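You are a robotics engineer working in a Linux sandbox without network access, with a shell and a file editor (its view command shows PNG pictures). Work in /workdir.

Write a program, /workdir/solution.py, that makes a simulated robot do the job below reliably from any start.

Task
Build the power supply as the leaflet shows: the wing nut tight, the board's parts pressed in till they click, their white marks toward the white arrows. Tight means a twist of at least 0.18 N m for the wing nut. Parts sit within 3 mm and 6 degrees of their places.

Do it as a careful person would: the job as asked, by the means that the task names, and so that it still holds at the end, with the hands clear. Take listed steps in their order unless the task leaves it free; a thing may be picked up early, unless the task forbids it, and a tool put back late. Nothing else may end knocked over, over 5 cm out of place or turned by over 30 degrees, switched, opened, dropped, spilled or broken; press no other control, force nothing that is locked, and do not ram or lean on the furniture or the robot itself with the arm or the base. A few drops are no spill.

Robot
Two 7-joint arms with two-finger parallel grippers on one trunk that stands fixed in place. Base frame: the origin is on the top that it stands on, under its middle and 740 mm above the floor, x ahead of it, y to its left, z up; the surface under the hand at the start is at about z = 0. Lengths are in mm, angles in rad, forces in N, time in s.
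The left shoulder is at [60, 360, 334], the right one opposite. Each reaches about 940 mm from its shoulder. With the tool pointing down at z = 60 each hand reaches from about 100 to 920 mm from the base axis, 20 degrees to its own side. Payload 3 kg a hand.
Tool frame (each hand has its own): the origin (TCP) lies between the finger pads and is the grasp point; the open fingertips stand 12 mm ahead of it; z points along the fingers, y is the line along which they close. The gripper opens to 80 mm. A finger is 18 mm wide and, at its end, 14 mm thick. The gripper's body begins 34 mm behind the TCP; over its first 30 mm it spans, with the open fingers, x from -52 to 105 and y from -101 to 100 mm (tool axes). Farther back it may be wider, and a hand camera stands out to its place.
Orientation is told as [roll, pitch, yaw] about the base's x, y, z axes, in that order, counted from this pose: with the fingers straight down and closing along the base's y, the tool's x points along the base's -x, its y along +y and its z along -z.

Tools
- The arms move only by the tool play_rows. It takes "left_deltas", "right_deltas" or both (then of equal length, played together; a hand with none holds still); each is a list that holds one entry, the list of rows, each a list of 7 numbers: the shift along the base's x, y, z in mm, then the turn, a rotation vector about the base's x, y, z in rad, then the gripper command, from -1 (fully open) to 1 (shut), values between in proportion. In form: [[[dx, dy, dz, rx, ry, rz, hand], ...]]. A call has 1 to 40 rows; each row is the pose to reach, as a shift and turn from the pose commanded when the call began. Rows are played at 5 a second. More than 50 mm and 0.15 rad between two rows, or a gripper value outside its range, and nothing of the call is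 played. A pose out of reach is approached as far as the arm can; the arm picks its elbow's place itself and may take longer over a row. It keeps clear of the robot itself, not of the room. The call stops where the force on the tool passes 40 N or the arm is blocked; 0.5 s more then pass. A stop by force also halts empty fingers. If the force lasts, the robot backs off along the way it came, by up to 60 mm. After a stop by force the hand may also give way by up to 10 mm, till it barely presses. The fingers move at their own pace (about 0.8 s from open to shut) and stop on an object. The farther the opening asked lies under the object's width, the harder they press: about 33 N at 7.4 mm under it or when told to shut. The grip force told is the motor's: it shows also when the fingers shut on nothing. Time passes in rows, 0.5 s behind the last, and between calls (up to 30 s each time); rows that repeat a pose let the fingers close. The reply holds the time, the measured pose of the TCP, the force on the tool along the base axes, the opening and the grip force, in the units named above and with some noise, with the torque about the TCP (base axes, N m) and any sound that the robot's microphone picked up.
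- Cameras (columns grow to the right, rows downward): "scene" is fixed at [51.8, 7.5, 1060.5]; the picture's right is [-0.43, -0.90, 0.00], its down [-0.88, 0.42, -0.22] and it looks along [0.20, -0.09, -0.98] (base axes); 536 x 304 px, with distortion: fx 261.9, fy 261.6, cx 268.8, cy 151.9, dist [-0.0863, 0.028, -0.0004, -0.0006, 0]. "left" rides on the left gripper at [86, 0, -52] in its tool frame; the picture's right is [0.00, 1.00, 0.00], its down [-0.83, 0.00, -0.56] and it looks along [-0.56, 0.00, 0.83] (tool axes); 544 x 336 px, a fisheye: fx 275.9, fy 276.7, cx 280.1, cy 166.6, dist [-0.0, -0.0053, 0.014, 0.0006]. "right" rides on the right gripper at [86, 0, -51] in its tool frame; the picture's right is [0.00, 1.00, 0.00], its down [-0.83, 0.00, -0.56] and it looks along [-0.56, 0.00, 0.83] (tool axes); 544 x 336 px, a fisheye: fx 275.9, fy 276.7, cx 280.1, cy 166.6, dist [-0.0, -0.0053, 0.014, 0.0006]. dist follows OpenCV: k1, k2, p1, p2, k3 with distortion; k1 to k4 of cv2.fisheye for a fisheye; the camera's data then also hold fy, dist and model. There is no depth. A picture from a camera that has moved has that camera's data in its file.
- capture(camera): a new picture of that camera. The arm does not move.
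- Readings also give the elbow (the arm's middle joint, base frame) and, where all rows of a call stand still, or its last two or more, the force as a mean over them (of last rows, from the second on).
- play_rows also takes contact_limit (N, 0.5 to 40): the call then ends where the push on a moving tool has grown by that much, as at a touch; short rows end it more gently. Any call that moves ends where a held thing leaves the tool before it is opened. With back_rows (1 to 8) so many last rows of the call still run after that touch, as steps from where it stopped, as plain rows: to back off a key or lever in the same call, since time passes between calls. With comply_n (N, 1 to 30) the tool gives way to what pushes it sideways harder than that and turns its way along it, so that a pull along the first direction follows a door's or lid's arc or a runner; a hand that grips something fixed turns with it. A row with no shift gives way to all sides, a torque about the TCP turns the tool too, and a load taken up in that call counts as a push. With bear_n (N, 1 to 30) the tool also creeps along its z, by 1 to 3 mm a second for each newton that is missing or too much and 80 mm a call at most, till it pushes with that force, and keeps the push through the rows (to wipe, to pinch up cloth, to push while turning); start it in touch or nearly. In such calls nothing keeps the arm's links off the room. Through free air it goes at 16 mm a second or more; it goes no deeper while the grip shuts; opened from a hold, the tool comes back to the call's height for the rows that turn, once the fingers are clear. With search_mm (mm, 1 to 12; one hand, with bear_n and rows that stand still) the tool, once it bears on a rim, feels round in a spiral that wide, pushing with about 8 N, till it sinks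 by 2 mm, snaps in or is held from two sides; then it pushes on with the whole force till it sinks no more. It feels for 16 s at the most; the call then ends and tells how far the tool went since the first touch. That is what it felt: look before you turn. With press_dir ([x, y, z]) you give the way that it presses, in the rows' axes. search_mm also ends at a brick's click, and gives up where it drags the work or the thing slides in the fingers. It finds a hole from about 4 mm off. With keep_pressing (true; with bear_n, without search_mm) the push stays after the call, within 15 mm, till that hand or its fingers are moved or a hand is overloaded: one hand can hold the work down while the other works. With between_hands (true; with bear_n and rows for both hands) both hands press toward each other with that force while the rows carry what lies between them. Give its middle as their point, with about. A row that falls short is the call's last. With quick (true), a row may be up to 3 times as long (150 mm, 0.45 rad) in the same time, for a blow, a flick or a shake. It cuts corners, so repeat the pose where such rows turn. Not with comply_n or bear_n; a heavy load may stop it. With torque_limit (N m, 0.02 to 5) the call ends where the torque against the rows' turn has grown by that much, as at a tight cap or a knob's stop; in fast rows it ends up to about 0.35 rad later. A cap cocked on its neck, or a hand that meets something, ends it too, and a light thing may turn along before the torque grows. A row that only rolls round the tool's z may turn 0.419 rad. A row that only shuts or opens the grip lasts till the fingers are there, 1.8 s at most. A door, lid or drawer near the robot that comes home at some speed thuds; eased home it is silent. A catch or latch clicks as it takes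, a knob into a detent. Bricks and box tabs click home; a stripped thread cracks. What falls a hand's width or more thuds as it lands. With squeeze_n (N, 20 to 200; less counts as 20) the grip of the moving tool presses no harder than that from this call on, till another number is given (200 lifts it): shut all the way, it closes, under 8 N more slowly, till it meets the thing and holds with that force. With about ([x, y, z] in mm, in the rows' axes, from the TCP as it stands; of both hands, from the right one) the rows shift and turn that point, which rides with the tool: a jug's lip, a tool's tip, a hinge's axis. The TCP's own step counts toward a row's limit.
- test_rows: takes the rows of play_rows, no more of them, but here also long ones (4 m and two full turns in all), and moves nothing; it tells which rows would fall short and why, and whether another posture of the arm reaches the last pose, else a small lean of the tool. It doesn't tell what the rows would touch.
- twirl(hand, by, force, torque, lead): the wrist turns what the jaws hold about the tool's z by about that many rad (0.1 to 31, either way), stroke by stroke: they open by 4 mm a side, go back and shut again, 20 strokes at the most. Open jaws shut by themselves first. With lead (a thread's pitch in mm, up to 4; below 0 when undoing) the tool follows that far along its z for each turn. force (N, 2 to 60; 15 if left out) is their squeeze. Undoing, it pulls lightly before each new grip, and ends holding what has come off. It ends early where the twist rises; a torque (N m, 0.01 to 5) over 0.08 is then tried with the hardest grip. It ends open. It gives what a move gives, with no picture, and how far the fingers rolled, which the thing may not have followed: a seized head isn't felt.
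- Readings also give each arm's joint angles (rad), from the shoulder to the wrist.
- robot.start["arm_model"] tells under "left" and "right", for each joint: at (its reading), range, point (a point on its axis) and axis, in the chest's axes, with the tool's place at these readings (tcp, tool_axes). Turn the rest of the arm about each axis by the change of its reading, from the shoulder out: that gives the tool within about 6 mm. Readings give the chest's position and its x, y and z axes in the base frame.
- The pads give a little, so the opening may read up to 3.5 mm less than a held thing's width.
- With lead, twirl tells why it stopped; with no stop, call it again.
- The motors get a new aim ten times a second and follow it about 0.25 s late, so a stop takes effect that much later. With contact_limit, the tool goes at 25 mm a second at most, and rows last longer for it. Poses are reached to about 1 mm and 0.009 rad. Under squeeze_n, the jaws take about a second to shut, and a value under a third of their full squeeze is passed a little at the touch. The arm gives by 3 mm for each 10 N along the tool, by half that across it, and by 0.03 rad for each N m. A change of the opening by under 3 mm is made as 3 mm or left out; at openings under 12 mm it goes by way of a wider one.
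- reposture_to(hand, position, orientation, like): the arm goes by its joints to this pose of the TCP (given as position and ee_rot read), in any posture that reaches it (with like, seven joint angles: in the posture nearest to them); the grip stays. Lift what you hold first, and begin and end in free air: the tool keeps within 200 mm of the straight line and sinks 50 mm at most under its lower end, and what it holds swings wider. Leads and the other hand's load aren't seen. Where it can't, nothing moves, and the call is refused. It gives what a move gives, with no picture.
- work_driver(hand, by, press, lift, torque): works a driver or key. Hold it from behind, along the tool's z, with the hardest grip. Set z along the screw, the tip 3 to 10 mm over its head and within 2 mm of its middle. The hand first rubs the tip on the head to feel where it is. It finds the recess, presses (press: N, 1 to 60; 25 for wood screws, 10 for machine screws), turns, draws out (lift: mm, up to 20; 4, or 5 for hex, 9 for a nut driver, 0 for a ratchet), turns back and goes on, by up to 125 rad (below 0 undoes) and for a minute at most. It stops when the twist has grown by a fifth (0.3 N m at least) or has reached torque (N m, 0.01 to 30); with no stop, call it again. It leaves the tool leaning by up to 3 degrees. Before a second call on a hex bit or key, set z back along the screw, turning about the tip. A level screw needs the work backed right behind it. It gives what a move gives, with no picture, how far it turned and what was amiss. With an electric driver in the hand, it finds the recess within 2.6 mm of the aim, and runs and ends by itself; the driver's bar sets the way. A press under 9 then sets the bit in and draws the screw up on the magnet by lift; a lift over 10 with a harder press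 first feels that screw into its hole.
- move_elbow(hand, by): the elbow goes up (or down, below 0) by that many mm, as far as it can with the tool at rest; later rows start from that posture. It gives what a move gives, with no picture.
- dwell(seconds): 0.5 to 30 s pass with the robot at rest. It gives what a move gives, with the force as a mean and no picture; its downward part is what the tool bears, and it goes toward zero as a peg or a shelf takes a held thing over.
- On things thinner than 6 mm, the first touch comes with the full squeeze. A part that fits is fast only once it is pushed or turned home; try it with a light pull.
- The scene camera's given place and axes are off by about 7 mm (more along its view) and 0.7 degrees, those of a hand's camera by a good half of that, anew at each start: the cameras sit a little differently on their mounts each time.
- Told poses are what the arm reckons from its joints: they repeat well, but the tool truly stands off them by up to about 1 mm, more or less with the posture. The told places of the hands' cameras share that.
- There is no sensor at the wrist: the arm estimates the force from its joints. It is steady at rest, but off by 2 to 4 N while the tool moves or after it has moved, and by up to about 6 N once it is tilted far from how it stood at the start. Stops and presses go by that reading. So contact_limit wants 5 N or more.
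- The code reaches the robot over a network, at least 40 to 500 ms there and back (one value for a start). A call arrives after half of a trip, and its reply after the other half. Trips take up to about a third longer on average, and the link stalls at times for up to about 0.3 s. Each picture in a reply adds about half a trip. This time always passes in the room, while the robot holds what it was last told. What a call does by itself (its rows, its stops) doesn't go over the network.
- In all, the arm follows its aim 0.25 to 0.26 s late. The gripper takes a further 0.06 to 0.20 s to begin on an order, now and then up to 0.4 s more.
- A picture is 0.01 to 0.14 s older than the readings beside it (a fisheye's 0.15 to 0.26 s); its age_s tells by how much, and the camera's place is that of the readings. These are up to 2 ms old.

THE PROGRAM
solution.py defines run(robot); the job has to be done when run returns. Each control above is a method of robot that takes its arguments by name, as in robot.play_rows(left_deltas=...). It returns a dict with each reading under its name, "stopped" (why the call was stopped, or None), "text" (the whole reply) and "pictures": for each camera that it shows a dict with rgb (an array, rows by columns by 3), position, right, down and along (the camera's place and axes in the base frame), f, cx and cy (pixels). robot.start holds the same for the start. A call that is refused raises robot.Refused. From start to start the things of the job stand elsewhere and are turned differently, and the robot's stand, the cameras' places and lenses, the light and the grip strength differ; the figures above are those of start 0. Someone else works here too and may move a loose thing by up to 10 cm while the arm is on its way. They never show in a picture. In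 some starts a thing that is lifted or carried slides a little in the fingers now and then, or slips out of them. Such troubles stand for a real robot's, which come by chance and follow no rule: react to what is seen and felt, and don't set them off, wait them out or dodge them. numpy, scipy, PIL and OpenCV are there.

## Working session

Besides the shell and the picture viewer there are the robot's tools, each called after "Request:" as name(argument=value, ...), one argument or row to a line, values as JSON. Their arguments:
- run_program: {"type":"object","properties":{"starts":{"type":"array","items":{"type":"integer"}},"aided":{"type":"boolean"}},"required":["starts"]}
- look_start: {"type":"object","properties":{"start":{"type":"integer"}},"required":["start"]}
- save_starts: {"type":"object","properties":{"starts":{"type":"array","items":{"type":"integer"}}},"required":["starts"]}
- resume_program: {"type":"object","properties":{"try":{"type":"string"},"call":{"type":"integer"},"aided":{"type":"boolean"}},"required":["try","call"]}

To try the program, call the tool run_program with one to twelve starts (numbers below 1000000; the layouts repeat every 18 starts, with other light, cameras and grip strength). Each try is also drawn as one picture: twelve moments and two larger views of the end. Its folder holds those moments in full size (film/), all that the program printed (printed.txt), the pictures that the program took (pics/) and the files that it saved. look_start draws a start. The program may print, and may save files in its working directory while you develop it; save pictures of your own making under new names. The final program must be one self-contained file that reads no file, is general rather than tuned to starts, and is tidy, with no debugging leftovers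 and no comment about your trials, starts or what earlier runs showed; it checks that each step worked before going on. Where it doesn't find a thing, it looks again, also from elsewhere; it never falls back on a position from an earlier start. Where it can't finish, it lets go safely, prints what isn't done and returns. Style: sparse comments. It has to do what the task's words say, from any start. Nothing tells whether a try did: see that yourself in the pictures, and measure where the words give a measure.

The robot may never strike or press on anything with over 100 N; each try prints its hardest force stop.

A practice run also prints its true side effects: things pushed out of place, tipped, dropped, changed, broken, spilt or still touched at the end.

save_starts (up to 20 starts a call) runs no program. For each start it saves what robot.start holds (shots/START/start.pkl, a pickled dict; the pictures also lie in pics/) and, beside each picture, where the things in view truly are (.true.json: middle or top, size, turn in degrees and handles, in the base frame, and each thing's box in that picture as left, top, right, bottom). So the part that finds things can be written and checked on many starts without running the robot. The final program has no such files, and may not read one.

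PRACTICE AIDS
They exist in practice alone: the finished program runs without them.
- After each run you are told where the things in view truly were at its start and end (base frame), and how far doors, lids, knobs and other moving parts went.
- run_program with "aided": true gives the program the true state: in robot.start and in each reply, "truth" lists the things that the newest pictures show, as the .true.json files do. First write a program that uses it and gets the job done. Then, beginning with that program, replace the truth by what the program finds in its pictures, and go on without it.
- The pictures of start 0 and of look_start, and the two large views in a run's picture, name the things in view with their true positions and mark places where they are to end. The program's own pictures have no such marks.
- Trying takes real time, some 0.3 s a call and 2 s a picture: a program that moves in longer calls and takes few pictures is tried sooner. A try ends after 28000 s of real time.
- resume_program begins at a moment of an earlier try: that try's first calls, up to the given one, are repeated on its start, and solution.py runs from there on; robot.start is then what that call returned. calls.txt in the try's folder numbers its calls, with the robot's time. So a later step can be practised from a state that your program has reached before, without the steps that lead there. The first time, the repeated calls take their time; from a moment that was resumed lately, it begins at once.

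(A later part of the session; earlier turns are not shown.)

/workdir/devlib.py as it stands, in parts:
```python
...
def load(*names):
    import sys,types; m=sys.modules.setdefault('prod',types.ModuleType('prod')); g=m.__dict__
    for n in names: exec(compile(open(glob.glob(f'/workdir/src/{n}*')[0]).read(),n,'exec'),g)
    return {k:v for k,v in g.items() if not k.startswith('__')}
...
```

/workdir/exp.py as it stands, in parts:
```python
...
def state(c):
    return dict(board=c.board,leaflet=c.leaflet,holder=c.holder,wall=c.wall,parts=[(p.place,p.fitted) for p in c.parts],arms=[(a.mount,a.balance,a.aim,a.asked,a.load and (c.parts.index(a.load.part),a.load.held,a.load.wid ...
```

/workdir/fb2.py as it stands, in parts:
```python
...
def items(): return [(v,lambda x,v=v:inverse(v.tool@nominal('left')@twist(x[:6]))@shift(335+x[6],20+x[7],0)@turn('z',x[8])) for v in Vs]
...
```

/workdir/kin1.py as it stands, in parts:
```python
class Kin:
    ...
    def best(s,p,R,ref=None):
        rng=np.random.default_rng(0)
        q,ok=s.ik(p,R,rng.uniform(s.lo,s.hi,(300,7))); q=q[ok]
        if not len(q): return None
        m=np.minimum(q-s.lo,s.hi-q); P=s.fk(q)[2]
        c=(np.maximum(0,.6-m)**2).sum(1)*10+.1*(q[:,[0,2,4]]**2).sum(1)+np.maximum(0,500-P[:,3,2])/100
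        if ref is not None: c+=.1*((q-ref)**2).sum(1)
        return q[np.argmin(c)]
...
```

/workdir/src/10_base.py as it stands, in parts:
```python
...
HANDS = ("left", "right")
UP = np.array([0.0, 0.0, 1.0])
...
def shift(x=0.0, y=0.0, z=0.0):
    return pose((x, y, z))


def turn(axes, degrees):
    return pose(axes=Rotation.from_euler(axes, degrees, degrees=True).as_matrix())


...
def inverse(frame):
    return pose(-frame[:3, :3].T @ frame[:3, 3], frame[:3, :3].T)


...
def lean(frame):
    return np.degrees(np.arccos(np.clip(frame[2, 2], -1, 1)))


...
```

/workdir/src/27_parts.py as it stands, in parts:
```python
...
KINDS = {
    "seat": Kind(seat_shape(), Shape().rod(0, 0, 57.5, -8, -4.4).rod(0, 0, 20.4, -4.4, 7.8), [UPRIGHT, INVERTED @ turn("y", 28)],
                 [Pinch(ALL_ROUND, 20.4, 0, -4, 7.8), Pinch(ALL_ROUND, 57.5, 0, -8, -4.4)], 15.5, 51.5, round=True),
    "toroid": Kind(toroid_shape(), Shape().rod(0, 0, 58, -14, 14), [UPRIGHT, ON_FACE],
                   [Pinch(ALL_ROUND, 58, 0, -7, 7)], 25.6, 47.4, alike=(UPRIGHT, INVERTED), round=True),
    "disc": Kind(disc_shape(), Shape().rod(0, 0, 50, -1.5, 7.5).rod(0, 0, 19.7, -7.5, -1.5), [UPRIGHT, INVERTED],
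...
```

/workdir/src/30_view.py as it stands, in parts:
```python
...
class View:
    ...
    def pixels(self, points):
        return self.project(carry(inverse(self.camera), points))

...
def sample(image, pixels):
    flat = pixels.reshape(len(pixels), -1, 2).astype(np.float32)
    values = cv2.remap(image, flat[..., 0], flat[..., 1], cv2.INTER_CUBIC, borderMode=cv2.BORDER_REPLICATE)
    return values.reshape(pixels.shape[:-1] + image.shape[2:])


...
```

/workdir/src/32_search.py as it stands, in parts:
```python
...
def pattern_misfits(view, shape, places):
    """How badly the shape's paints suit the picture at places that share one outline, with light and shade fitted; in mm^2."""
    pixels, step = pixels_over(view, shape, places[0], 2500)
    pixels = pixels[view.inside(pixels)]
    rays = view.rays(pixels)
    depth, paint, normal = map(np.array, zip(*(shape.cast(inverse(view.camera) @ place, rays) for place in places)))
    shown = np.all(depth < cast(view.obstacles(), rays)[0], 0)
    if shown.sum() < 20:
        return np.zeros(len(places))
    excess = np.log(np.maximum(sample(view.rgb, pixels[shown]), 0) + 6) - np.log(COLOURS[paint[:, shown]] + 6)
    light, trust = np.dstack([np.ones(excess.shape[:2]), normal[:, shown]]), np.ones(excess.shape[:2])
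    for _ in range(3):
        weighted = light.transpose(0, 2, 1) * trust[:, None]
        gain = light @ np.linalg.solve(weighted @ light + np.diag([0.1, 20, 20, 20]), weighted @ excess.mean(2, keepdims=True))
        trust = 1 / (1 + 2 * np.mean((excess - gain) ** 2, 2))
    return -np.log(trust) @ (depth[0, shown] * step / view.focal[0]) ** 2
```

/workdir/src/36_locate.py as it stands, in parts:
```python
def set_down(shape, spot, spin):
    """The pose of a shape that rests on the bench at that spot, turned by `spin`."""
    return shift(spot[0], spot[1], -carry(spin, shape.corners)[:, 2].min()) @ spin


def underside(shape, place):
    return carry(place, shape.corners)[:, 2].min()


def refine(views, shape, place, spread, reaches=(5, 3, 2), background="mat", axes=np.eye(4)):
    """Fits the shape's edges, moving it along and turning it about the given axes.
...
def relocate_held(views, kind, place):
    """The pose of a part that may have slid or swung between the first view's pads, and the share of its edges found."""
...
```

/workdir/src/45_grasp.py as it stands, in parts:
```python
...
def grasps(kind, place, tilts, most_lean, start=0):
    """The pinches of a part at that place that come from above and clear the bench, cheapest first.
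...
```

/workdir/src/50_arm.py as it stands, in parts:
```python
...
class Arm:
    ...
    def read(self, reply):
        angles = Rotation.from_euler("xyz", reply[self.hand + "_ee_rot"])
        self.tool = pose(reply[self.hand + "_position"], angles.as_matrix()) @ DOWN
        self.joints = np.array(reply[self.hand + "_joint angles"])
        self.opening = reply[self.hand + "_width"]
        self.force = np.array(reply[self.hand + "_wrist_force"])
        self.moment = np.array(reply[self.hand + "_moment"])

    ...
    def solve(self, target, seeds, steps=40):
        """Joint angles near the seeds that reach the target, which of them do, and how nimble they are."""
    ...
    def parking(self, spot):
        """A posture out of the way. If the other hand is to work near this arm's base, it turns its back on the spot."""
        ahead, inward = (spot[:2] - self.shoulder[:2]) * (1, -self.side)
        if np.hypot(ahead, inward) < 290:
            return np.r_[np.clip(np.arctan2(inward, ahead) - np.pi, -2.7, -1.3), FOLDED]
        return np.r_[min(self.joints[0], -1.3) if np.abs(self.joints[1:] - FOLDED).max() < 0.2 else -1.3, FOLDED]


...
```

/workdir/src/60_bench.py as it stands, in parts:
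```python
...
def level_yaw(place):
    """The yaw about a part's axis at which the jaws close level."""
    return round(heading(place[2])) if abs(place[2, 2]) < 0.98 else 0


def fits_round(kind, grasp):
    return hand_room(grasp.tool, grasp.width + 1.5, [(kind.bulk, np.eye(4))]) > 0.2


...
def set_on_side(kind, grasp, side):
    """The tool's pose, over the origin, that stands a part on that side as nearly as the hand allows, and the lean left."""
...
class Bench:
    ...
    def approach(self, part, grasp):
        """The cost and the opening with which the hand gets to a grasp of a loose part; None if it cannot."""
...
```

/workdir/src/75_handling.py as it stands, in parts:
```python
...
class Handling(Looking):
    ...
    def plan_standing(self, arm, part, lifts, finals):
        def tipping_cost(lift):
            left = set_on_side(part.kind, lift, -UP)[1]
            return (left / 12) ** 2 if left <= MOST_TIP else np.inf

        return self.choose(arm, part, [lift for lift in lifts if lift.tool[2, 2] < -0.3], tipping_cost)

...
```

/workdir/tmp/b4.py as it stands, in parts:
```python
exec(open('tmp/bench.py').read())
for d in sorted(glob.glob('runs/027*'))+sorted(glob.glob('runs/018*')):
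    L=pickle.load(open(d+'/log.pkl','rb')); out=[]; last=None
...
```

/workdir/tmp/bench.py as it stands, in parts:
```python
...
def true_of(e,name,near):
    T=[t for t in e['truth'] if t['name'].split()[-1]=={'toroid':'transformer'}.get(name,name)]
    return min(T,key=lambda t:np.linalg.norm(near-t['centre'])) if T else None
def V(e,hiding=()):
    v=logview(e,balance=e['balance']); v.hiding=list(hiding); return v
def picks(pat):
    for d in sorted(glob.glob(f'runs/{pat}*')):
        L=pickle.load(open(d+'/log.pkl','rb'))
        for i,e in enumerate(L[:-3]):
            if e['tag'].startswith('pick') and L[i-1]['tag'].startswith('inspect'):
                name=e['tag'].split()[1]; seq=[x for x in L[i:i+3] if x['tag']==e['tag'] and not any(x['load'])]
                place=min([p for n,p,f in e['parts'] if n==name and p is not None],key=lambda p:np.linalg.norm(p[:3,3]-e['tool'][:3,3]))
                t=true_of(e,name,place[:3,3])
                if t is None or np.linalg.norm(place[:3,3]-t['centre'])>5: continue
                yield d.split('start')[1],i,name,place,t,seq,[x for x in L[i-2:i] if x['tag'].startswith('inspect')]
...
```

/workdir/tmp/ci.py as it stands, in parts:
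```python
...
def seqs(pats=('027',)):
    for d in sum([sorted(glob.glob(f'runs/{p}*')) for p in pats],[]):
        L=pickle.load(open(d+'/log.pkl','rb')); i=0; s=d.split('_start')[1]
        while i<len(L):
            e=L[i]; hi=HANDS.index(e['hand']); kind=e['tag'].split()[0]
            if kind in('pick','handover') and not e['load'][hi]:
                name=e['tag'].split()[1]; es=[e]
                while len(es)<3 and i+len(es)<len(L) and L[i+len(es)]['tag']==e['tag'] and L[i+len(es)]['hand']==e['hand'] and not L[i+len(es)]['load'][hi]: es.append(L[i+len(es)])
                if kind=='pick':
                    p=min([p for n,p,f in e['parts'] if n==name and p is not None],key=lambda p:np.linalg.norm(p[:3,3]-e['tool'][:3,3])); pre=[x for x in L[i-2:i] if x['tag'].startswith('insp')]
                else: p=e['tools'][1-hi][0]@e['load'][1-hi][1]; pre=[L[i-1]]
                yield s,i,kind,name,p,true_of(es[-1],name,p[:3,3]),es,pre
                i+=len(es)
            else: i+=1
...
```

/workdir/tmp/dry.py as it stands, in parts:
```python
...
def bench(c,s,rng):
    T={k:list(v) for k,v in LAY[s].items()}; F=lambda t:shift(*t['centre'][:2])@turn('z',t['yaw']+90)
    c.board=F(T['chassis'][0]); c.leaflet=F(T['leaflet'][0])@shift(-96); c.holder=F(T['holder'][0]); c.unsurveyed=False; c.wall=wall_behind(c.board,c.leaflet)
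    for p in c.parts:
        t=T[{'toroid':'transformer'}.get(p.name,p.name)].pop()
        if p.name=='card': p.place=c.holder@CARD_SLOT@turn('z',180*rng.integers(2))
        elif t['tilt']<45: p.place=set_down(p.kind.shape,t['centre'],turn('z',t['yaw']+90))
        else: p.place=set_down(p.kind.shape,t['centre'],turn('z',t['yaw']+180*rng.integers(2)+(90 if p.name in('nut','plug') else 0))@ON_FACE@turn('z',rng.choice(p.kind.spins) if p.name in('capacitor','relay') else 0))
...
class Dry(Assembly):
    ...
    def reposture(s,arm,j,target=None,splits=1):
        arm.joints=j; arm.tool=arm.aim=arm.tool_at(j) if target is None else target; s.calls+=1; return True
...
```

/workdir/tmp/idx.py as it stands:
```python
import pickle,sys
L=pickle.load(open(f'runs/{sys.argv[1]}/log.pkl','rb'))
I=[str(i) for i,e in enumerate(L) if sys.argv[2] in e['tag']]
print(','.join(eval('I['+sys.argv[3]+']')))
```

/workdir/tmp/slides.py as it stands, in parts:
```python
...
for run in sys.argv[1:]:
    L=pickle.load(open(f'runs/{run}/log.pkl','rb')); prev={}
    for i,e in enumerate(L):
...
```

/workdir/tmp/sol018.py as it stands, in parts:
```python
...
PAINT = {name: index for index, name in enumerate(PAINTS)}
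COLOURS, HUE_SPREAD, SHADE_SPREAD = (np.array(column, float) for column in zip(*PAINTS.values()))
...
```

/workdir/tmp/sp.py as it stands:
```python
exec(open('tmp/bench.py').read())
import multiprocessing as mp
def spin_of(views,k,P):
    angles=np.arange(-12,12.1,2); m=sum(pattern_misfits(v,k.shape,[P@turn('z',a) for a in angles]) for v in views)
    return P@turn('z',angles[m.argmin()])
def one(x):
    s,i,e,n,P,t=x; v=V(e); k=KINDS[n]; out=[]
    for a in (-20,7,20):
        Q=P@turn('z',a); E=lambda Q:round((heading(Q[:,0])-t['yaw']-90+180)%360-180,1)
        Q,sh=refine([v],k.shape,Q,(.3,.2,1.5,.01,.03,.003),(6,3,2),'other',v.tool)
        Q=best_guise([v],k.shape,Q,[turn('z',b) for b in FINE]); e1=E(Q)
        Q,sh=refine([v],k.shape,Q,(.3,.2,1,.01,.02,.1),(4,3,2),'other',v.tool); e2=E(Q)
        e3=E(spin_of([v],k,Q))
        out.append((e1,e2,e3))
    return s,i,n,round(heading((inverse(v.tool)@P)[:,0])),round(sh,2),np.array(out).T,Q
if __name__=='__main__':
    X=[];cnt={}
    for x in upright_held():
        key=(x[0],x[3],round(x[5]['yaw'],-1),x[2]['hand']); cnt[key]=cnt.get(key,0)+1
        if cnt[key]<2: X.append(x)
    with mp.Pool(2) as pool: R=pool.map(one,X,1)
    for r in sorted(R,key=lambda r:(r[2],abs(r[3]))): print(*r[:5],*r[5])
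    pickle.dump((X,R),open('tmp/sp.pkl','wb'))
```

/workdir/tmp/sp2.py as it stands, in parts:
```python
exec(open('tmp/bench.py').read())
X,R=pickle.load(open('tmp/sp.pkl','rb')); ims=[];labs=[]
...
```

View /workdir/tmp/a.png

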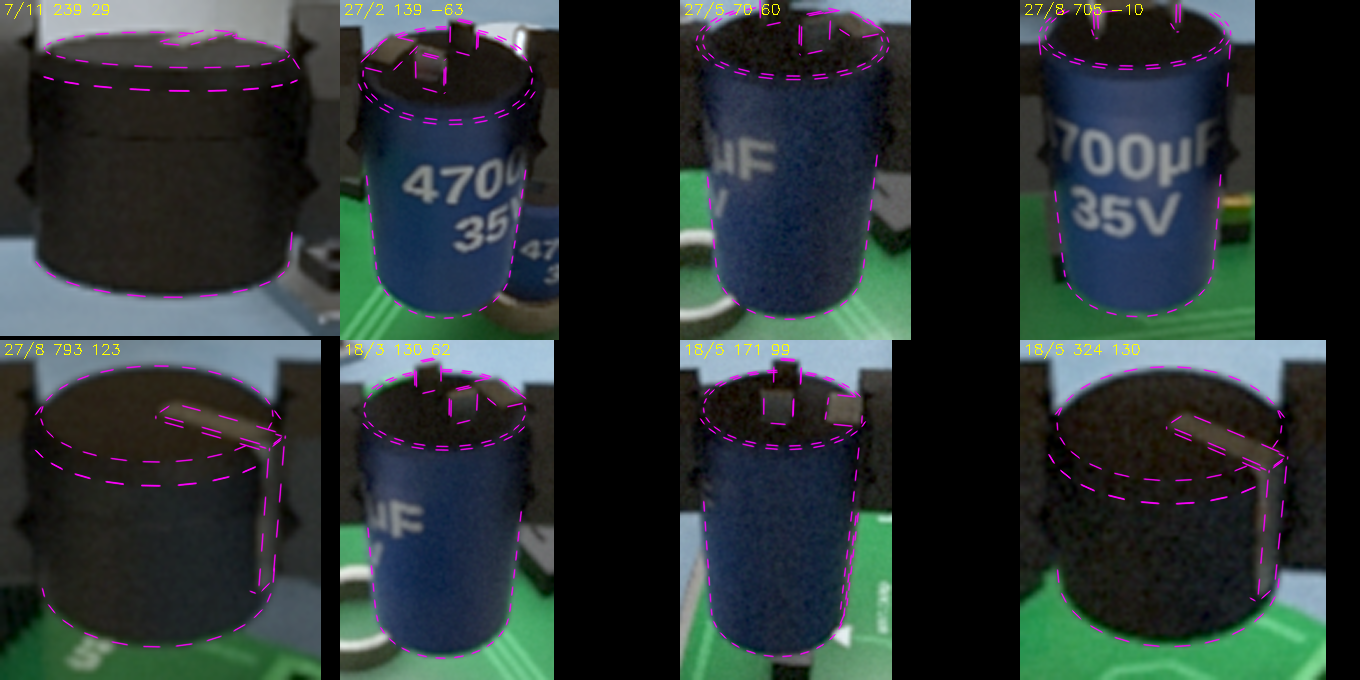

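```bash
cd /workdir && python - <<'E'
p='src/32_search.py'; s=open(p).read()
old=s[s.index("    excess = np.log(np.maximum(sample"):]
new='''    paint = paint[:, shown]
    excess = np.log(np.maximum(sample(view.rgb, pixels[shown]), 0) + 6) - np.log(COLOURS[paint] + 6)
    light = np.dstack([paint == PAINT["white"], paint == PAINT["steel"], paint == PAINT["black"], np.ones(paint.shape), normal[:, shown]])
    trust = np.ones(paint.shape)
    for _ in range(3):
        weighted = light.transpose(0, 2, 1) * trust[:, None]
        gains = np.linalg.solve(weighted @ light + np.diag([1, 1, 20, 0.1, 10, 10, 10]), weighted @ excess.mean(2, keepdims=True))
        gains[:, 0] = np.maximum(gains[:, 0], gains[:, 2] - DIMMEST)
        trust = 1 / (1 + SHARP * np.mean((excess - light @ gains) ** 2, 2))
    return -np.log(trust) @ (depth[0, shown] * step / view.focal[0]) ** 2


DIMMEST, SHARP = 1.5, 4
'''
open(p,'w').write(s.replace(old,new))
p='tmp/sp.py'; s=open(p).read()
s=s.replace("(.3,.2,1,.01,.02,.1),(4,3,2)","(.3,.2,1,.01,.02,.2),(5,3,2)").replace("    for r in sorted(R","    A=np.abs([r[5] for r in R]); print('median',np.median(A,(0,2)),'over 4:',(A>4).sum((0,2)),'over 8',(A>8).sum((0,2)))\n    for r in sorted([r for r in R if np.abs(r[5][1:]).max()>3.5]")
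open(p,'w').write(s)
E
OMP_NUM_THREADS=1 python tmp/sp.py
```

```text
median [0.1 1.2 2.1] over 4: [19 16 16] over 8 [11  8  6]
27/8 705 capacitor -10 0.78 [10. 17. 10.] [12.8 11.8 13.3] [8.8 9.8 9.3]
7/11 117 capacitor 29 0.68 [-0. -3. 10.] [-3.8 -4.2  6.3] [-5.8  1.8  2.3]
27/5 70 capacitor 60 0.7 [-0.   6.9 -0. ] [3.6 4.4 4.4] [3.6 0.4 0.4]
18/5 144 capacitor 60 0.73 [-0. -3. -0.] [-0.8 -6.5 -0.9] [3.2 3.5 3.1]
18/3 130 capacitor 62 0.69 [-0.  7. -0.] [1.  1.3 1.1] [ 5.  -0.7 -0.9]
27/2 139 capacitor -63 0.64 [-10.  -3. -20.] [ -5.7   1.2 -36.2] [ -9.7  -0.8 -24.1]
27/0 349 capacitor -95 0.84 [ 0.  -3.1 -0. ] [-3.  -0.7 -5.6] [1.  1.3 0.4]
18/5 171 capacitor 99 0.76 [-0.  7.  0.] [2.7 3.6 2.5] [4.7 5.6 4.5]
7/11 233 knob -1 0.87 [10.   7.1  0. ] [10.1  6.8 -0.3] [2.1 2.8 3.7]
7/11 245 knob 17 0.85 [-9.9 -3.   0. ] [-11.   -2.5   0.3] [-5.  -4.5 -3.7]
7/11 239 knob 29 0.82 [10.1 17.1  0.1] [ 9.4 15.6  0.3] [15.4  7.6  0.3]
27/5 293 knob 111 0.82 [ 0.   6.9 -0. ] [3.1 3.6 3.2] [3.1 3.6 3.2]
27/5 294 knob 111 0.78 [ 0.1  7.  10.1] [1.1 2.6 3.3] [3.1 4.6 5.3]
7/11 227 knob 137 0.81 [-0.1  6.9 -0. ] [0. 4. 0.] [0. 2. 0.]
```

```bash
cd /workdir && cat > tmp/cl.py <<'E'
exec(open('tmp/bench.py').read())
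import multiprocessing as mp
def helds():
    for d in sorted(glob.glob('runs/027*')):
        if d.endswith('start8'): continue
        L=pickle.load(open(d+'/log.pkl','rb')); cnt={}
        for i,e in enumerate(L):
            l=e['load'][HANDS.index(e['hand'])]
            if l and e['tag'].split()[0] in('pick','fit','handover'):
                P=e['tool']@l[1]; t=true_of(e,l[0],P[:3,3]); key=(l[0],e['tag'],e['hand']); cnt[key]=cnt.get(key,0)+1
                if t and cnt[key]<=2 and min(abs(lean(P)-t['tilt']),abs(180-lean(P)-t['tilt']))<5:
                    off=t['centre']-P[:3,3]+(P[:3,0]*2.2 if l[0]=='card' else 0)
                    off-=e['tool'][:3,1]*(off@e['tool'][:3,1])
                    yield d.split('start')[1],i,e,l[0],shift(*off)@P
def one(x):
    s,i,e,n,P=x; v=V(e); k=KINDS[n]
    F,sh=refine([v],k.shape,P,(.3,.2,1.5,.01,.03,.003),(6,3,2),'other',v.tool)
    Q,sq=relocate_held([v],k,P)
    T=inverse(v.tool); ang=lambda A,B:np.degrees(np.arccos(min(A[:3,2]@B[:3,2],1)))
    return s,i,n,sh,sq,(T@F-T@P)[:3,3],ang(F,P),(T@Q-T@P)[:3,3],ang(Q,P),np.linalg.norm((Q-F)[:3,3])+ang(Q,F)/3
if __name__=='__main__':
    with mp.Pool(2) as pool: R=pool.map(one,list(helds()),1)
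    pickle.dump(R,open('tmp/cl.pkl','wb'))
    for n in KINDS:
        r=[x for x in R if x[2]==n]
        print(n,len(r),'share',np.percentile([x[3] for x in r],[0,50]),'fit dxz mean/sd',np.mean([x[5][::2] for x in r],0),np.std([x[5][::2] for x in r],0),'ang',np.max([x[6] for x in r]).round(1),'reloc',np.mean([x[7][::2] for x in r],0),np.std([x[7][::2] for x in r],0))
        for x in r:
            if x[3]<.45 or x[4]>x[3]+.08 and x[9]>2: print('   ',x[0],x[1],np.round(x[3:5],2),x[5].round(1),x[6].round(),x[7].round(1),x[8].round())
E
time OMP_NUM_THREADS=1 python tmp/cl.py
```

```text
seat 15 share [0.83 0.88] fit dxz mean/sd [-0.05 -0.09] [0.05 0.53] ang 0.6 reloc [-0.33  0.12] [0.34 0.48]
toroid 15 share [0.76 0.82] fit dxz mean/sd [ 0.02 -0.2 ] [0.06 0.46] ang 1.4 reloc [-0.4   0.08] [0.53 0.47]
disc 16 share [0.81 0.92] fit dxz mean/sd [-0.02 -0.03] [0.05 0.48] ang 3.7 reloc [-0.1   0.02] [0.41 0.41]
nut 17 share [0.45 0.74] fit dxz mean/sd [-0.02 -0.24] [0.04 0.56] ang 2.0 reloc [-0.71  0.21] [3.14 2.31]
    2 58 [0.45 0.62] [-0.  -0.4 -1. ] 0.0 [ 6.8 -0.5 -6.2] 0.0
    2 66 [0.65 0.77] [ 0.  -0.2  0.5] 0.0 [-4.1 -0.3  3.5] 0.0
    5 57 [0.59 0.73] [-0.  -0.2 -1.2] 1.0 [-6.9 -0.2  3.9] 71.0
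capacitor 48 share [0.43 0.7 ] fit dxz mean/sd [-0.02 -0.33] [0.07 0.69] ang 4.6 reloc [-0.08 -0.17] [1.79 2.41]
    2 117 [0.43 0.44] [0.2 0.1 1.7] 2.0 [ 2.7  0.2 -0. ] 2.0
    5 121 [0.45 0.52] [0.1 0.2 0.5] 2.0 [ 4.3  0.2 -2.5] 1.0
card 15 share [0.61 0.76] fit dxz mean/sd [0.02 0.05] [0.03 0.52] ang 1.6 reloc [1.07 0.13] [3.62 2.01]
sink 23 share [0.56 0.81] fit dxz mean/sd [-0.01 -0.02] [0.04 0.46] ang 1.5 reloc [ 0.32 -0.2 ] [0.88 0.6 ]
    2 199 [0.56 0.71] [-0.1  0.7 -1.3] 0.0 [ 3.2  0.7 -2.2] 63.0
fuse 10 share [0.71 0.79] fit dxz mean/sd [-0.   -0.12] [0.03 0.6 ] ang 0.7 reloc [ 0.07 -0.18] [0.37 0.44]
relay 25 share [0.63 0.76] fit dxz mean/sd [-0.06 -0.53] [0.05 0.37] ang 1.8 reloc [-0.77 -0.03] [0.81 0.58]
knob 24 share [0.62 0.81] fit dxz mean/sd [-0.01 -0.02] [0.04 0.66] ang 3.2 reloc [ 0.51 -0.27] [1.32 1.04]
plug 21 share [0.71 0.82] fit dxz mean/sd [-0.   -0.39] [0.03 0.38] ang 2.0 reloc [ 1.03 -1.08] [1.46 0.97]
real	0m46.740s
user	1m29.546s
sys	0m1.288s
```

```bash
cd /workdir && awk '/== nut/,/== capacitor/' runs/027_start2/dbg.txt | grep -v "choice\|locate" | cut -c1-230 | head -64
```

```text
  . == nut 215 311.1
  . inspect nut 2 0.62 1.44 [134.86 -37.1    5.37] 78.44 (array([ 1.86, -2.1 , -1.63]), 92.0, 90)
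  . plan plan_standing right (1, 180, 70) [-7.99  0.   11.41] 3.69 47.2
  . close_in 28 0.51 1.4 [-0.43  3.15 -1.56  2.78  0.07 -0.61] (array([-0.3 ,  0.7 , -1.37]), 92.0, 90)
  . close_in 0 0.47 1.13 [-0.52  0.44  0.3   0.49  0.21 -0.15] (array([-0.17,  1.14, -0.79]), 92.0, 90)
  . close_in None 0.42 0.64 [-0.76  0.52  0.62 -0.01  0.19 -0.46] (array([0.23, 1.67, 0.1 ]), 92.0, 90)
  . grip 32.8 34.2 [-0.09 -0.63 -0.98 -0.4  -0.04  0.18] 42.3
  . load 32.8 0.35 0.52 DOUBT [ 0.03 -0.13 -0.02] 0.44 [ 2.15 -0.41 -2.57] 16.54 (array([ 1.01, -0.07,  0.41]), 95.0, 90)
  . TROUBLE nut it has slid in the jaws
  . reposture off left None (0.9339906900188935, 0.14003168137757413) [ 0.02  0.    0.05 -0.02 -0.19 -0.    0.25] [ 0.7  -0.49  0.2   2.78 -2.69 -0.15 -3.52]
  . examine 2 0.55 [-0.43 -4.18  0.09] [-2.84  0.39 -0.48] (array([-0.55,  1.63,  0.55]), -2.0, 81)
  . lay [1. 0. 0.] 3
  . inspect nut 2 0.82 1.4 [220.54 198.73   6.82] 90.87 (array([-0.46,  0.73, -0.18]), -2.0, 90)
  . plan plan_moving left (2, 180, -60) [ 9.96 -0.75 -1.9 ] 1.58 26
  . close_in 28 0.74 1.65 [ 0.34 -1.26 -0.02 -0.55 -0.17  0.04] (array([ 0.84,  0.73, -0.08]), -2.0, 90)
  . close_in 0 0.78 1.6 [ 0.25  0.22 -0.16 -1.21 -0.64  0.06] (array([0.67, 0.89, 0.21]), -2.0, 90)
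  . close_in None 0.74 1.63 [ 0.29  0.31  0.04  1.    0.18 -0.11] (array([0.42, 0.86, 0.55]), -2.0, 90)
  . grip 8.7 13 [-0.04 -0.19  0.83  0.71  0.27 -0.56] 42.4
  . load 8.7 0.31 0.6 DOUBT [-0.09  0.01 -0.04] 1.08 [ 3.73 -0.67 -3.47] 6.33 (array([0.41, 2.52, 0.42]), -2.0, 92)
  . TROUBLE nut it has slid in the jaws
  . examine 2 0.64 [ 0.02 -9.6  -0.06] [-0.97 -0.28  2.06] (array([ 1.44, -1.09, -2.02]), -90.0, 90)
  . lay [-1. -0. -0.] 0
  . inspect nut 2 0.7 1.37 [441.96 340.28   7.18] 90.56 (array([-0.04,  0.28,  0.18]), 45.0, 90)
  . plan plan_moving left (2, 180, -80) [ 8.37 -0.48 -1.9 ] 1.05 26
  . close_in 28 0.62 1.35 [ 0.09  0.22 -0.15  0.44  0.22  0.1 ] (array([-0.28,  0.24,  0.3 ]), 45.0, 90)
  . close_in 0 0.7 1.26 [ 0.46 -0.17  0.22 -1.15 -0.    0.05] (array([0.05, 0.26, 0.72]), 45.0, 90)
  . close_in None 0.75 1.12 [ 0.42  0.09  0.09 -0.47  0.03 -0.08] (array([0.11, 0.19, 1.15]), 45.0, 90)
  . grip 12.1 13 [ 0.21 -0.38 -0.23  0.02  0.03  0.24] 41.9
  . load 12.1 0.5 0.71 DOUBT [-0.03 -0.11  0.34] 1.76 [-9.13 -0.56  6.83] 3.15 (array([-0.02,  0.03,  0.71]), 39.0, 92)
  . TROUBLE nut it has slid in the jaws
  . examine 2 0.64 [-0.28 -0.84  0.06] [-1.33 -0.14  2.31] (array([ 0.43, -1.11, -0.59]), -95.0, 93)
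  . lay [-1. -0. -0.] 0
  . inspect nut 2 0.79 1.4 [439.78 419.78   6.8 ] 89.97 (array([-0.22, -0.22, -0.2 ]), -5.0, 90)
  . plan plan_moving left (2, 180, -100) [ 6.4   2.13 -1.9 ] 0.48 26
  . close_in 28 0.74 1.26 [ 0.11 -0.07 -0.33 -0.32 -0.12  0.31] (array([-0.09,  0.1 , -0.11]), -5.0, 90)
  . close_in 0 0.74 0.96 [0.22 0.24 0.16 0.78 0.16 0.19] (array([-0.31, -0.04,  0.15]), -5.0, 90)
  . close_in None 0.61 0.84 [ 0.44  0.04  0.07 -0.41 -0.32  0.18] (array([-0.27, -0.11,  0.59]), -5.0, 90)
  . grip 12.2 13 [-0.39 -0.01 -0.48 -0.14 -0.28  0.69] 42.2
  . load 12.2 0.56 0.63  [-0.02  0.07  0.14] 0.73 [-7.82 -0.51  6.33] 6.92 (array([0.98, 0.86, 0.26]), -9.0, 90)
  . lay [-1. -0. -0.] 0
  . inspect nut 2 0.75 1.41 [441.21 401.28   6.53] 91.31 (array([ 0.21,  0.28, -0.47]), -138.0, 90)
  . plan plan_moving left (2, 0, 80) [ 6.4  -2.13 -1.9 ] 0.49 26
  . close_in 28 0.76 1.15 [ 0.12  0.26 -0.04  0.55 -0.07 -0.18] (array([ 0.43,  0.44, -0.4 ]), -138.0, 90)
  . close_in 0 0.69 1.0 [ 0.33 -0.17  0.14 -0.1   0.33 -0.1 ] (array([ 0.26,  0.47, -0.05]), -138.0, 90)
  . close_in None 0.65 0.84 [ 0.17  0.21 -0.01  0.18  0.34 -0.05] (array([0.44, 0.64, 0.08]), -138.0, 90)
  . grip 12.2 13 [ 0.17  0.38  0.12 -0.3   0.01  0.02] 42.5
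  . load 12.2 0.51 0.67 DOUBT [ 0.01  0.08 -0.31] 0.24 [-13.43   0.06   8.44] 3.03 (array([0.25, 0.4 , 0.89]), -135.0, 91)
  . TROUBLE nut it has slid in the jaws
  . examine 2 0.7 [ 0.17 -0.35 -0.03] [ 5.88  0.15 -3.82] (array([-0.48,  5.58,  4.14]), 91.0, 90)
  . lay [-1. -0. -0.] 0
  . inspect nut 2 0.78 1.42 [444.1  384.51   6.9 ] 91.37 (array([ 0.1 ,  0.51, -0.1 ]), -134.0, 90)
  . plan plan_moving left (2, 0, -100) [-6.4   2.13 -1.9 ] 0.49 26
  . close_in 28 0.83 1.08 [-0.04  0.02 -0.03 -0.62  0.09  0.  ] (array([ 0.11,  0.47, -0.06]), -134.0, 90)
  . close_in 0 0.79 0.99 [-0.38  0.2   0.15 -0.09 -0.04 -0.09] (array([-0.09,  0.49,  0.35]), -134.0, 90)
  . close_in None 0.66 0.78 [-0.13 -0.48 -0.04 -0.77  0.04 -0.22] (array([0.27, 0.83, 0.39]), -134.0, 90)
  . grip 12.2 13 [ 0.23  0.5   0.08 -0.   -0.2  -0.88] 42.4
  . load 12.2 0.55 0.66 DOUBT [ 0.06 -0.06  0.37] 1.78 [ 6.41 -0.06 -3.64] 2.72 (array([ 0.98,  0.61, -0.27]), -131.0, 91)
  . TROUBLE nut it has slid in the jaws
  . reposture off right None (0.9316620796830852, 0.400928980483926) [ 0.26  0.   -0.26 -0.   -0.01 -0.    0.  ] [ 0.09 -0.03  0.37  2.36  0.78  1.15 -2.27]
  . examine 2 0.68 [ 0.39 45.17  0.12] [ 4.92  0.08 -2.58] (array([-0.15,  4.06,  3.23]), 91.0, 89)
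  . lay [-0. -1. -0.] 0
  . inspect nut 2 0.78 1.29 [435.57 443.71   6.16] 121.22 (array([-0.43,  0.71,  0.16]), 175.0, 123)
  . plan plan_moving left (1, 0, -120) [-5.63  0.   -4.75] 2.95 47.2
  . close_in 28 0.73 1.28 [-0.17  0.26  0.17  0.53  0.1   0.3 ] (array([-0.68,  0.96,  0.22]), 175.0, 123)
```

```bash
cd /workdir && python show.py 027_start2 $(python tmp/idx.py 027_start2 nut :16) 60
```

```text
(no output)
```

View /workdir/tmp/a.png

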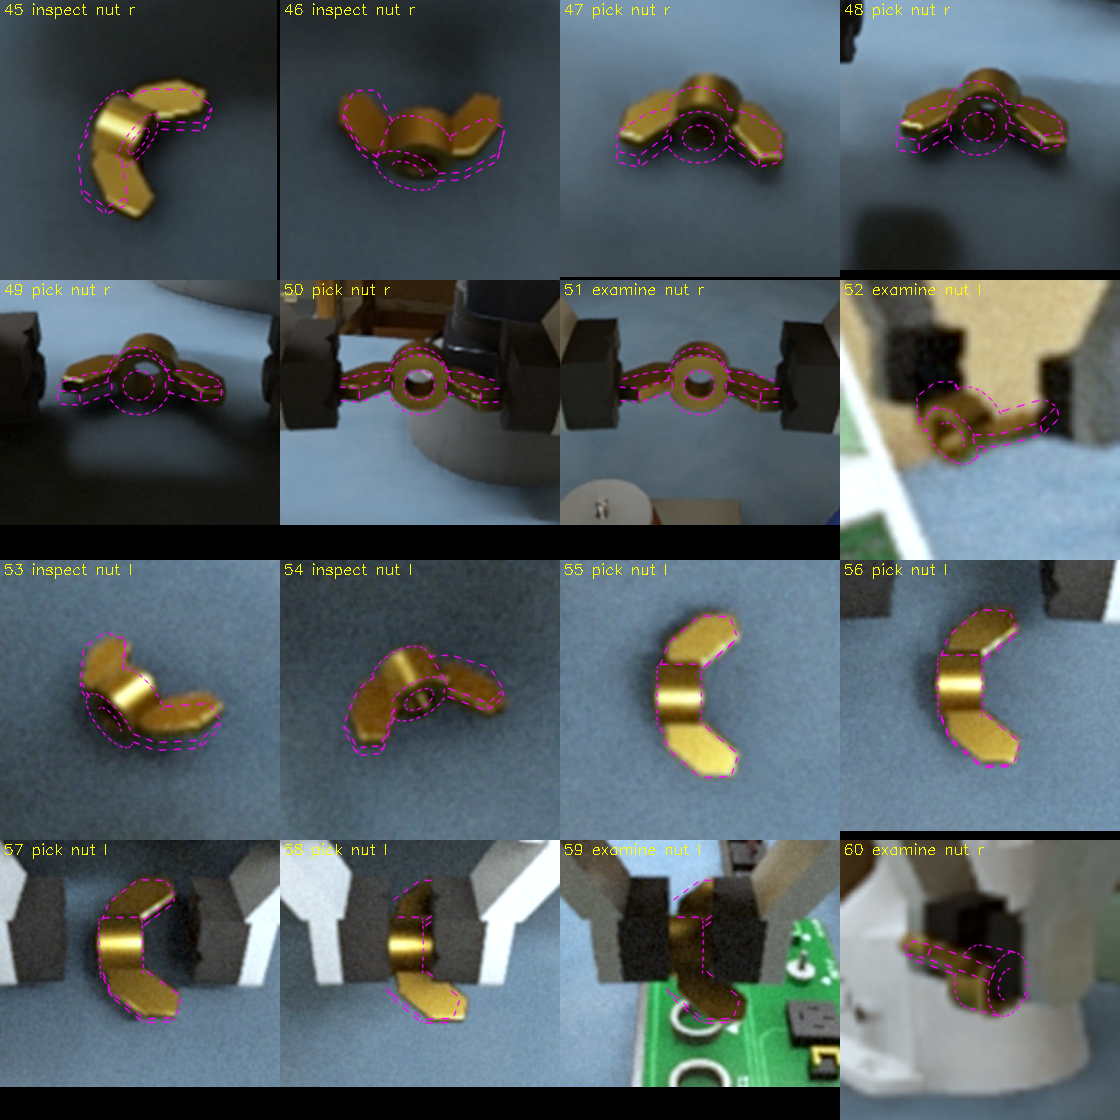

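```bash
cd /workdir && cat tmp/dry.py | head -70
```

```text
"""kinematic dry run of the install loop with perfect vision"""
import sys,time; sys.path.insert(0,'/workdir')
import devlib
from devlib import *
globals().update(load('70','75','80'))
import prod
S=pickle.load(open('shots/0/start.pkl','rb')); LAY=pickle.load(open('tmp/layouts.pkl','rb'))
def bench(c,s,rng):
    T={k:list(v) for k,v in LAY[s].items()}; F=lambda t:shift(*t['centre'][:2])@turn('z',t['yaw']+90)
    c.board=F(T['chassis'][0]); c.leaflet=F(T['leaflet'][0])@shift(-96); c.holder=F(T['holder'][0]); c.unsurveyed=False; c.wall=wall_behind(c.board,c.leaflet)
    for p in c.parts:
        t=T[{'toroid':'transformer'}.get(p.name,p.name)].pop()
        if p.name=='card': p.place=c.holder@CARD_SLOT@turn('z',180*rng.integers(2))
        elif t['tilt']<45: p.place=set_down(p.kind.shape,t['centre'],turn('z',t['yaw']+90))
        else: p.place=set_down(p.kind.shape,t['centre'],turn('z',t['yaw']+180*rng.integers(2)+(90 if p.name in('nut','plug') else 0))@ON_FACE@turn('z',rng.choice(p.kind.spins) if p.name in('capacitor','relay') else 0))
class R: start=S
class V: hiding=[]
class Dry(Assembly):
    calls=0; notes=[]
    def reposture(s,arm,j,target=None,splits=1):
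        arm.joints=j; arm.tool=arm.aim=arm.tool_at(j) if target is None else target; s.calls+=1; return True
    def play(s,arm,targets,opening=None,**o):
        if opening is not None: arm.asked=opening; arm.opening=opening or 20
        for t in targets:
            q,g,_=arm.solve(t,arm.joints)
            if not g[0]: s.notes.append('short:'+sys._getframe(2).f_code.co_name+str(sys._getframe(2).f_lineno)); arm.aim=arm.tool; return
            arm.joints=q[0]; arm.tool=t
        arm.aim=targets[-1]; s.calls+=1
    def look(s,arm): return V()
    def inspect(s,part):
        arm,v=s.close_views(part); s.notes.append(f'v{arm.hand[0]}{len(v)}'); return arm
    def sight(s,*a): pass
    def verify(s,*a): pass
    def check_load(s,arm): arm.load.doubtful=False
    def close_in(s,arm,part,place,grasp,*a):
        s.move(arm,place@grasp.tool); grasp=grasp.squared or grasp; arm.opening=grasp.width; return inverse(grasp.tool)
    def press(s,arm,goal): s.move(arm,goal(0)); return True
    thread=screw=press
    def search(s,part): raise Trouble('search')
verbose=len(sys.argv)>3
for s in eval(sys.argv[1]):
    c=Dry(R); bench(c,s%18,np.random.default_rng(s)); out=[]
    def dbg(*a):
        if verbose: print(*a)
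        if a[0]=='plan': c.notes.append(a[1][5:8]+a[2][0].upper())
        if a[0] in('TROUBLE','no route'): c.notes.append(str(a[-1])[:20] if a[0]=='TROUBLE' else 'noroute')
        if a[0]=='lay': c.notes.append(f'lay{a[2]}')
    prod.debug=dbg; prod.MOST_STEPS=6
    for a in c.arms: c.reposture(a,a.parking(np.zeros(3)))
    for part in c.parts:
        if len(sys.argv)<3 or sys.argv[2]=='all' or part.name in sys.argv[2]:
            t=time.time(); c.notes=[]; c.calls=0
            try: c.install(part)
            except Failure as e: c.notes.append('FAILED')
            for a in c.arms: a.load=None
            if len(c.notes)>2 or time.time()-t>25 or len(sys.argv)>2: out.append(f"{part.name[:4]} {' '.join(c.notes)} {time.time()-t:.0f}s")
        part.place=None; part.fitted=shift(*SOCKETS[part.socket],part.kind.seated)
    print(s,' | '.join(out),flush=True)
```

```bash
cd /workdir && cat > tmp/n1.py <<'E'
exec(open('tmp/dry.py').read().split("verbose=")[0])
prod.debug=lambda *a:None
k=KINDS['nut']
for tilt in (90,87,93):
  for z in (0,-.4,.4):
    P=shift(z=z)@set_down(k.shape,(441,401),turn('z',-138)@turn('y',tilt))
    lifts=grasps(k,P,range(-170,181,10),52,level_yaw(P)); best={}
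    for l in lifts:
        if l.tool[2,2]<-.3 and fits_round(k,l):
            left=set_on_side(k,l,-UP)[1]
            if left<=33: best.setdefault((l.way[0],int(abs(l.way[2]))),[]).append((round(l.cost+(left/12)**2,1),left,round(float(l.tool[2,3]),1)))
    print(tilt,z,{w:(len(v),min(v)) for w,v in best.items()})
print([ (g.way[1],round(g.cost,1),g.tool[2,3],fits_round(k,g)) for g in grasps(k,shift(z=50),(0,),1) if g.way[:2]==(0,90)][:8])
E
python tmp/n1.py
```

```text
90 0 {(1, 70): (9, (4.6, 15, 5.7)), (1, 60): (7, (8.7, 27, 7.8)), (1, 50): (6, (5.8, 18, 7.9))}
90 -0.4 {(1, 70): (9, (4.6, 15, 5.7)), (1, 60): (6, (8.7, 27, 6.3))}
90 0.4 {(1, 70): (10, (4.4, 15, 7.4)), (1, 60): (7, (8.7, 27, 7.8)), (1, 50): (6, (5.8, 18, 7.9))}
87 0 {(1, 70): (10, (4.0, 12, 11.1)), (1, 60): (16, (2.8, 9, 3.3)), (1, 50): (7, (5.1, 18, 7.2))}
87 -0.4 {(1, 70): (10, (4.3, 15, 7.4)), (1, 60): (16, (3.0, 9, 3.8)), (1, 50): (6, (5.7, 18, 7.9))}
87 0.4 {(1, 70): (10, (3.8, 15, 7.1)), (1, 50): (8, (5.1, 18, 7.2)), (1, 60): (18, (2.8, 9, 3.3)), (1, 40): (4, (3.2, 9, 7.3))}
93 0 {(1, 70): (7, (4.6, 15, 5.7)), (1, 60): (6, (8.8, 30, 3.8))}
93 -0.4 {(1, 70): (7, (4.6, 18, 1.7)), (1, 60): (6, (8.8, 27, 6.3))}
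93 0.4 {(1, 70): (9, (4.6, 15, 5.7)), (1, 60): (7, (8.8, 27, 7.8)), (1, 50): (4, (5.8, 18, 7.9))}
[(90, 0.6, -0.8999999999999986, True), (90, 0.6, 0.10000000000000142, True), (90, 0.6, -1.8999999999999986, True), (90, 0.6, -1.3999999999999986, True), (90, 0.6, -0.3999999999999986, True), (90, 0.6, 0.6000000000000014, True), (90, 0.6, -2.3999999999999986, True), (90, 0.7, 1.1000000000000014, True)]
```

```bash
cd /workdir && cat > tmp/rp.py <<'E'
exec(open('tmp/dry.py').read().split("verbose=")[0])
def replay(run,i):
    L=pickle.load(open(f'runs/{run}/log.pkl','rb')); e=L[i]; c=Dry(R); st=pickle.load(open(f'runs/{run}/state.pkl','rb'))
    c.board=e['board']; c.leaflet,c.holder=e['fixed']; c.wall=st['wall']; c.unsurveyed=False
    for p,(n,pl,f) in zip(c.parts,e['parts']): p.place,p.fitted=pl,f
    for a in c.arms: c.reposture(a,e['joints'] if a.hand==e['hand'] else a.parking(np.zeros(3)))
    prod.debug=lambda *a:print(*[round(x,2) if isinstance(x,float) else x for x in a])
    return c,L
E
cat > tmp/n2.py <<'E'
exec(open('tmp/rp.py').read())
L=pickle.load(open(f'runs/027_start2/log.pkl','rb'))
for i in [i for i,e in enumerate(L) if e['tag']=='pick nut' and L[i-1]['tag'].startswith('insp')][1:5]:
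    c,L=replay('027_start2',i); part=c.parts[3]; k=part.kind; print(i,part.place[:3,3],lean(part.place),part.place[2,:3],underside(k.shape,part.place))
    lifts=grasps(k,part.place,range(-170,181,10),52,level_yaw(part.place))
    ok=[l for l in lifts if l.tool[2,2]<-.3]; ok2=[l for l in ok if set_on_side(k,l,-UP)[1]<=27]; print(len(ok),len(ok2),[(l.way,round(l.cost,1),c.approach(part,l)) for l in ok2[:4]])
    for a in c.arms: r=c.plan_standing(a,part,lifts,[]); print(a.hand,r and r[0].way)
E
python tmp/n2.py
```

```text
55 [220.54 198.73   6.82] 90.86535269760736 [ 0.98  0.19 -0.02] -0.010842500824544743
0 0 []
left None
right None
63 [441.96 340.28   7.18] 90.56396528554265 [ 0.98  0.19 -0.01] 0.34410098214482865
0 0 []
left None
right None
71 [439.78 419.78   6.8 ] 89.97020711849163 [0.98 0.19 0.  ] -0.030010234160955385
0 0 []
left None
right None
77 [441.21 401.28   6.53] 91.31470192786983 [ 0.98 -0.18 -0.02] -0.30752307681165547
0 0 []
left None
right None
```

```bash
cd /workdir && python - <<'E'
import pickle,numpy as np
R=pickle.load(open('tmp/i2.pkl','rb'))
print([(r[0],r[1],round(float(np.degrees(np.arcsin(r[8][2,1])))),r[7]) for r in R if r[2]=='nut'])
E
awk '/== disc/,/== nut/' runs/027_start11/dbg.txt | grep -v "choice\|locate" | cut -c1-170 | head -24;  awk '/== card/,/== sink/' runs/027_start2/dbg.txt | grep -v "locate" | cut -c1-170 | head -20
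```

```text
[('18/1', 45, 0, 90), ('18/1', 51, 11, 90), ('18/1', 71, -1, 0), ('8/14', 46, 0, 90), ('8/14', 60, 0, 123), ('8/14', 68, -11, 90), ('8/14', 82, 0, 0), ('18/2', 46, 0, 90), ('18/2', 52, 0, 0), ('18/3', 36, 0, 90), ('18/3', 42, 0, 0), ('18/3', 56, -8, 90), ('18/3', 64, 10, 90), ('18/3', 113, -1, 0), ('18/5', 61, 0, 90), ('18/5', 67, -11, 90), ('18/8', 68, 0, 90), ('18/8', 76, 11, 90), ('18/8', 94, -1, 0), ('27/0', 45, 0, 90), ('27/0', 51, 12, 90), ('27/0', 57, 0, 90), ('27/0', 65, -11, 90), ('27/0', 73, -10, 90), ('27/0', 79, 12, 90), ('7/11', 87, 0, 90), ('7/11', 93, 0, 0), ('27/2', 45, 0, 90), ('27/2', 53, -11, 90), ('27/2', 61, 12, 90), ('27/2', 69, -12, 90), ('27/2', 75, -12, 90), ('27/2', 83, -12, 90), ('27/2', 91, 1, 123), ('27/2', 99, -11, 90), ('27/2', 107, 0, 0), ('27/3', 54, 0, 90), ('27/3', 60, 1, 0), ('27/5', 44, 0, 90), ('27/5', 50, 0, 0), ('27/8', 611, 0, 90), ('27/8', 624, 12, 90), ('27/8', 630, 0, 90), ('27/8', 638, 0, 0)]
  . == disc 179 258.5
  . inspect disc 2 0.82 2.91 [325.46 245.77   7.45] 0.57 (array([ 0.46, -1.23, -0.55]), -71.0, 0)
  . plan plan_fitting right (0, 90, 0) [-0.  -0.  10.5] 2.19 63
  . reposture off right None (1.3172447011859048, 0.15096812027650414) [-0.24 -0.    0.24  0.    0.01 -0.   -0.  ] [-0.57 -0.03  0.04  2.03  0.11  1.04 -0.16]
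  . reposture off right None (0.6393970160003131, 0.32919569233974105) [-0.52  0.    0.52  0.   -0.   -0.    0.01] [0.07 0.01 0.03 2.35 0.01 1.31 0.14]
  . close_in 28 0.94 -1.17 [-0.2   1.81 -0.33 -0.22 -0.07 -0.38] (array([ 0.39,  0.59, -0.89]), -71.0, 0)
  . TROUBLE disc it has gone
  . reposture off left None (0.8392093004433268, 0.31020621299368195) [-0.2  -0.    0.21  0.01 -0.01  0.    0.02] [-0.74 -0.    0.39  2.14  2.12 -0.45 -1.52]
  . inspect disc 2 0.83 3.11 [325.57 246.07   7.2 ] 0.41 (array([ 0.57, -0.93, -0.8 ]), -71.0, 0)
  . plan plan_fitting right (0, 60, 0) [-0. -0. 11.] 2.19 63
  . reposture off left None (0.8706123195594603, 0.2945229183142618) [ 0.42 -0.   -0.42  0.    0.01 -0.   -0.01] [-1.9   0.01  0.22  1.89  0.86  0.67 -0.34]
  . close_in 28 0.92 0.39 [-0.02  1.25 -0.13 -0.26  0.33 -0.24] (array([ 0.58,  0.32, -0.94]), -71.0, 0)
  . close_in 0 0.48 -2.76 [ 0.01  0.01 -0.04 -0.03  0.08 -0.26] (array([73.59, 27.33, -0.98]), -72.0, 0)
  . TROUBLE disc it has gone
  . inspect disc 2 0.26 -1.07 [347.08 273.1   23.92] 63.87 (array([95.08, 53.1 , 15.92]), -72.0, 0)
  . TROUBLE disc it is not where it was
  . board 54317.13
  . leaflet 39813.63
  . holder 7981.33
  . card 0.56
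  . 0 [252.06 222.71] 2042.86 [   0.   2042.86] [2042.86]
  . inspect disc 2 0.8 2.75 [252.41 219.11   7.58] 0.64 (array([ 0.41, -0.89, -0.42]), -72.0, 0)
  . plan plan_fitting right (0, 90, 0) [-0.  -0.  10.5] 2.19 63
  . close_in 28 0.88 -0.92 [-0.26  1.49 -0.36 -0.24 -0.17 -0.19] (array([ 0.25,  0.61, -0.78]), -72.0, 0)
  . == card 738 1136.8
  . inspect card 2 0.75 3.74 [ 263.99 -341.34   33.5 ] 0.42 (array([ 2.99,  3.66, -1.5 ]), -91.0, 2)
  . choice left (0, 270, 0) 0.9 0.46
  . plan plan_fitting left (0, 270, 0) [ 0.   0.  19.5] 0.06 14.7
  . close_in 28 0.73 0.29 [-0.47 -1.36  0.09  0.09 -0.1   1.69] (array([ 2.48,  2.31, -1.41]), -91.0, 2)
  . astray None 7.62 0.32 [ 1.05  0.9   0.32  1.39 -0.32  0.9  -0.12]
  . TROUBLE card the hand did not get where it should
  . inspect card 2 0.76 3.31 [ 264.56 -342.26   34.  ] 0.96 (array([ 3.56,  2.74, -1.  ]), -91.0, 2)
  . choice left (1, 180, 0) 1.21 1.61
  . plan plan_fitting left (1, 180, 0) [ 0. -0. 14.] 0.73 57
  . close_in 28 0.88 2.94 [-1.06 -3.19  0.18  0.16 -0.16  0.22] (array([ 2.46, -0.44, -0.82]), -91.0, 2)
  . close_in 0 0.94 4.04 [ 0.26  0.2   0.63 -0.09  0.09 -0.29] (array([ 2.7 , -0.24, -0.19]), -91.0, 2)
  . close_in None 0.94 4.9 [-0.08  0.07  0.11  0.03 -0.1  -0.03] (array([ 2.63, -0.17, -0.07]), -91.0, 2)
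  . grip 43.4 44 [-0.24 -0.13 -0.43 -0.03 -0.09 -0.16] 41.9
  . load 43.4 0.92 0.92  [0.05 0.03 0.04] 0.69 [0.03 0.02 0.06] 0.72 (array([ 2.46,  0.19, -0.32]), -91.0, 2)
  . load 43.4 0.87 0.87  [ 0.08  0.02 -0.08] 0.16 [ 0.23  0.01 -0.19] 0.17 (array([ 2.53,  0.12, -0.13]), -91.0, 0)
  . board 0.85 [-3.62  2.64 -2.1   0.18  0.14  0.66]
  . load 43.4 0.88 0.88  [-0.11 -0.01  0.24] 1.0 [-0.42 -0.02  0.47] 1.4 (array([ 2.12, -0.58, -0.77]), -90.0, 0)
  . board 0.79 [-0.34 -0.09  0.16  0.1  -0.02 -0.1 ]
  . touch 5.85 [0.01 0.56] [0.3 1.  0.8] ["stopped in row 5 (left hand): the force on the tool changed by as much as was asked; the commanded pose now lies on the row's l
```

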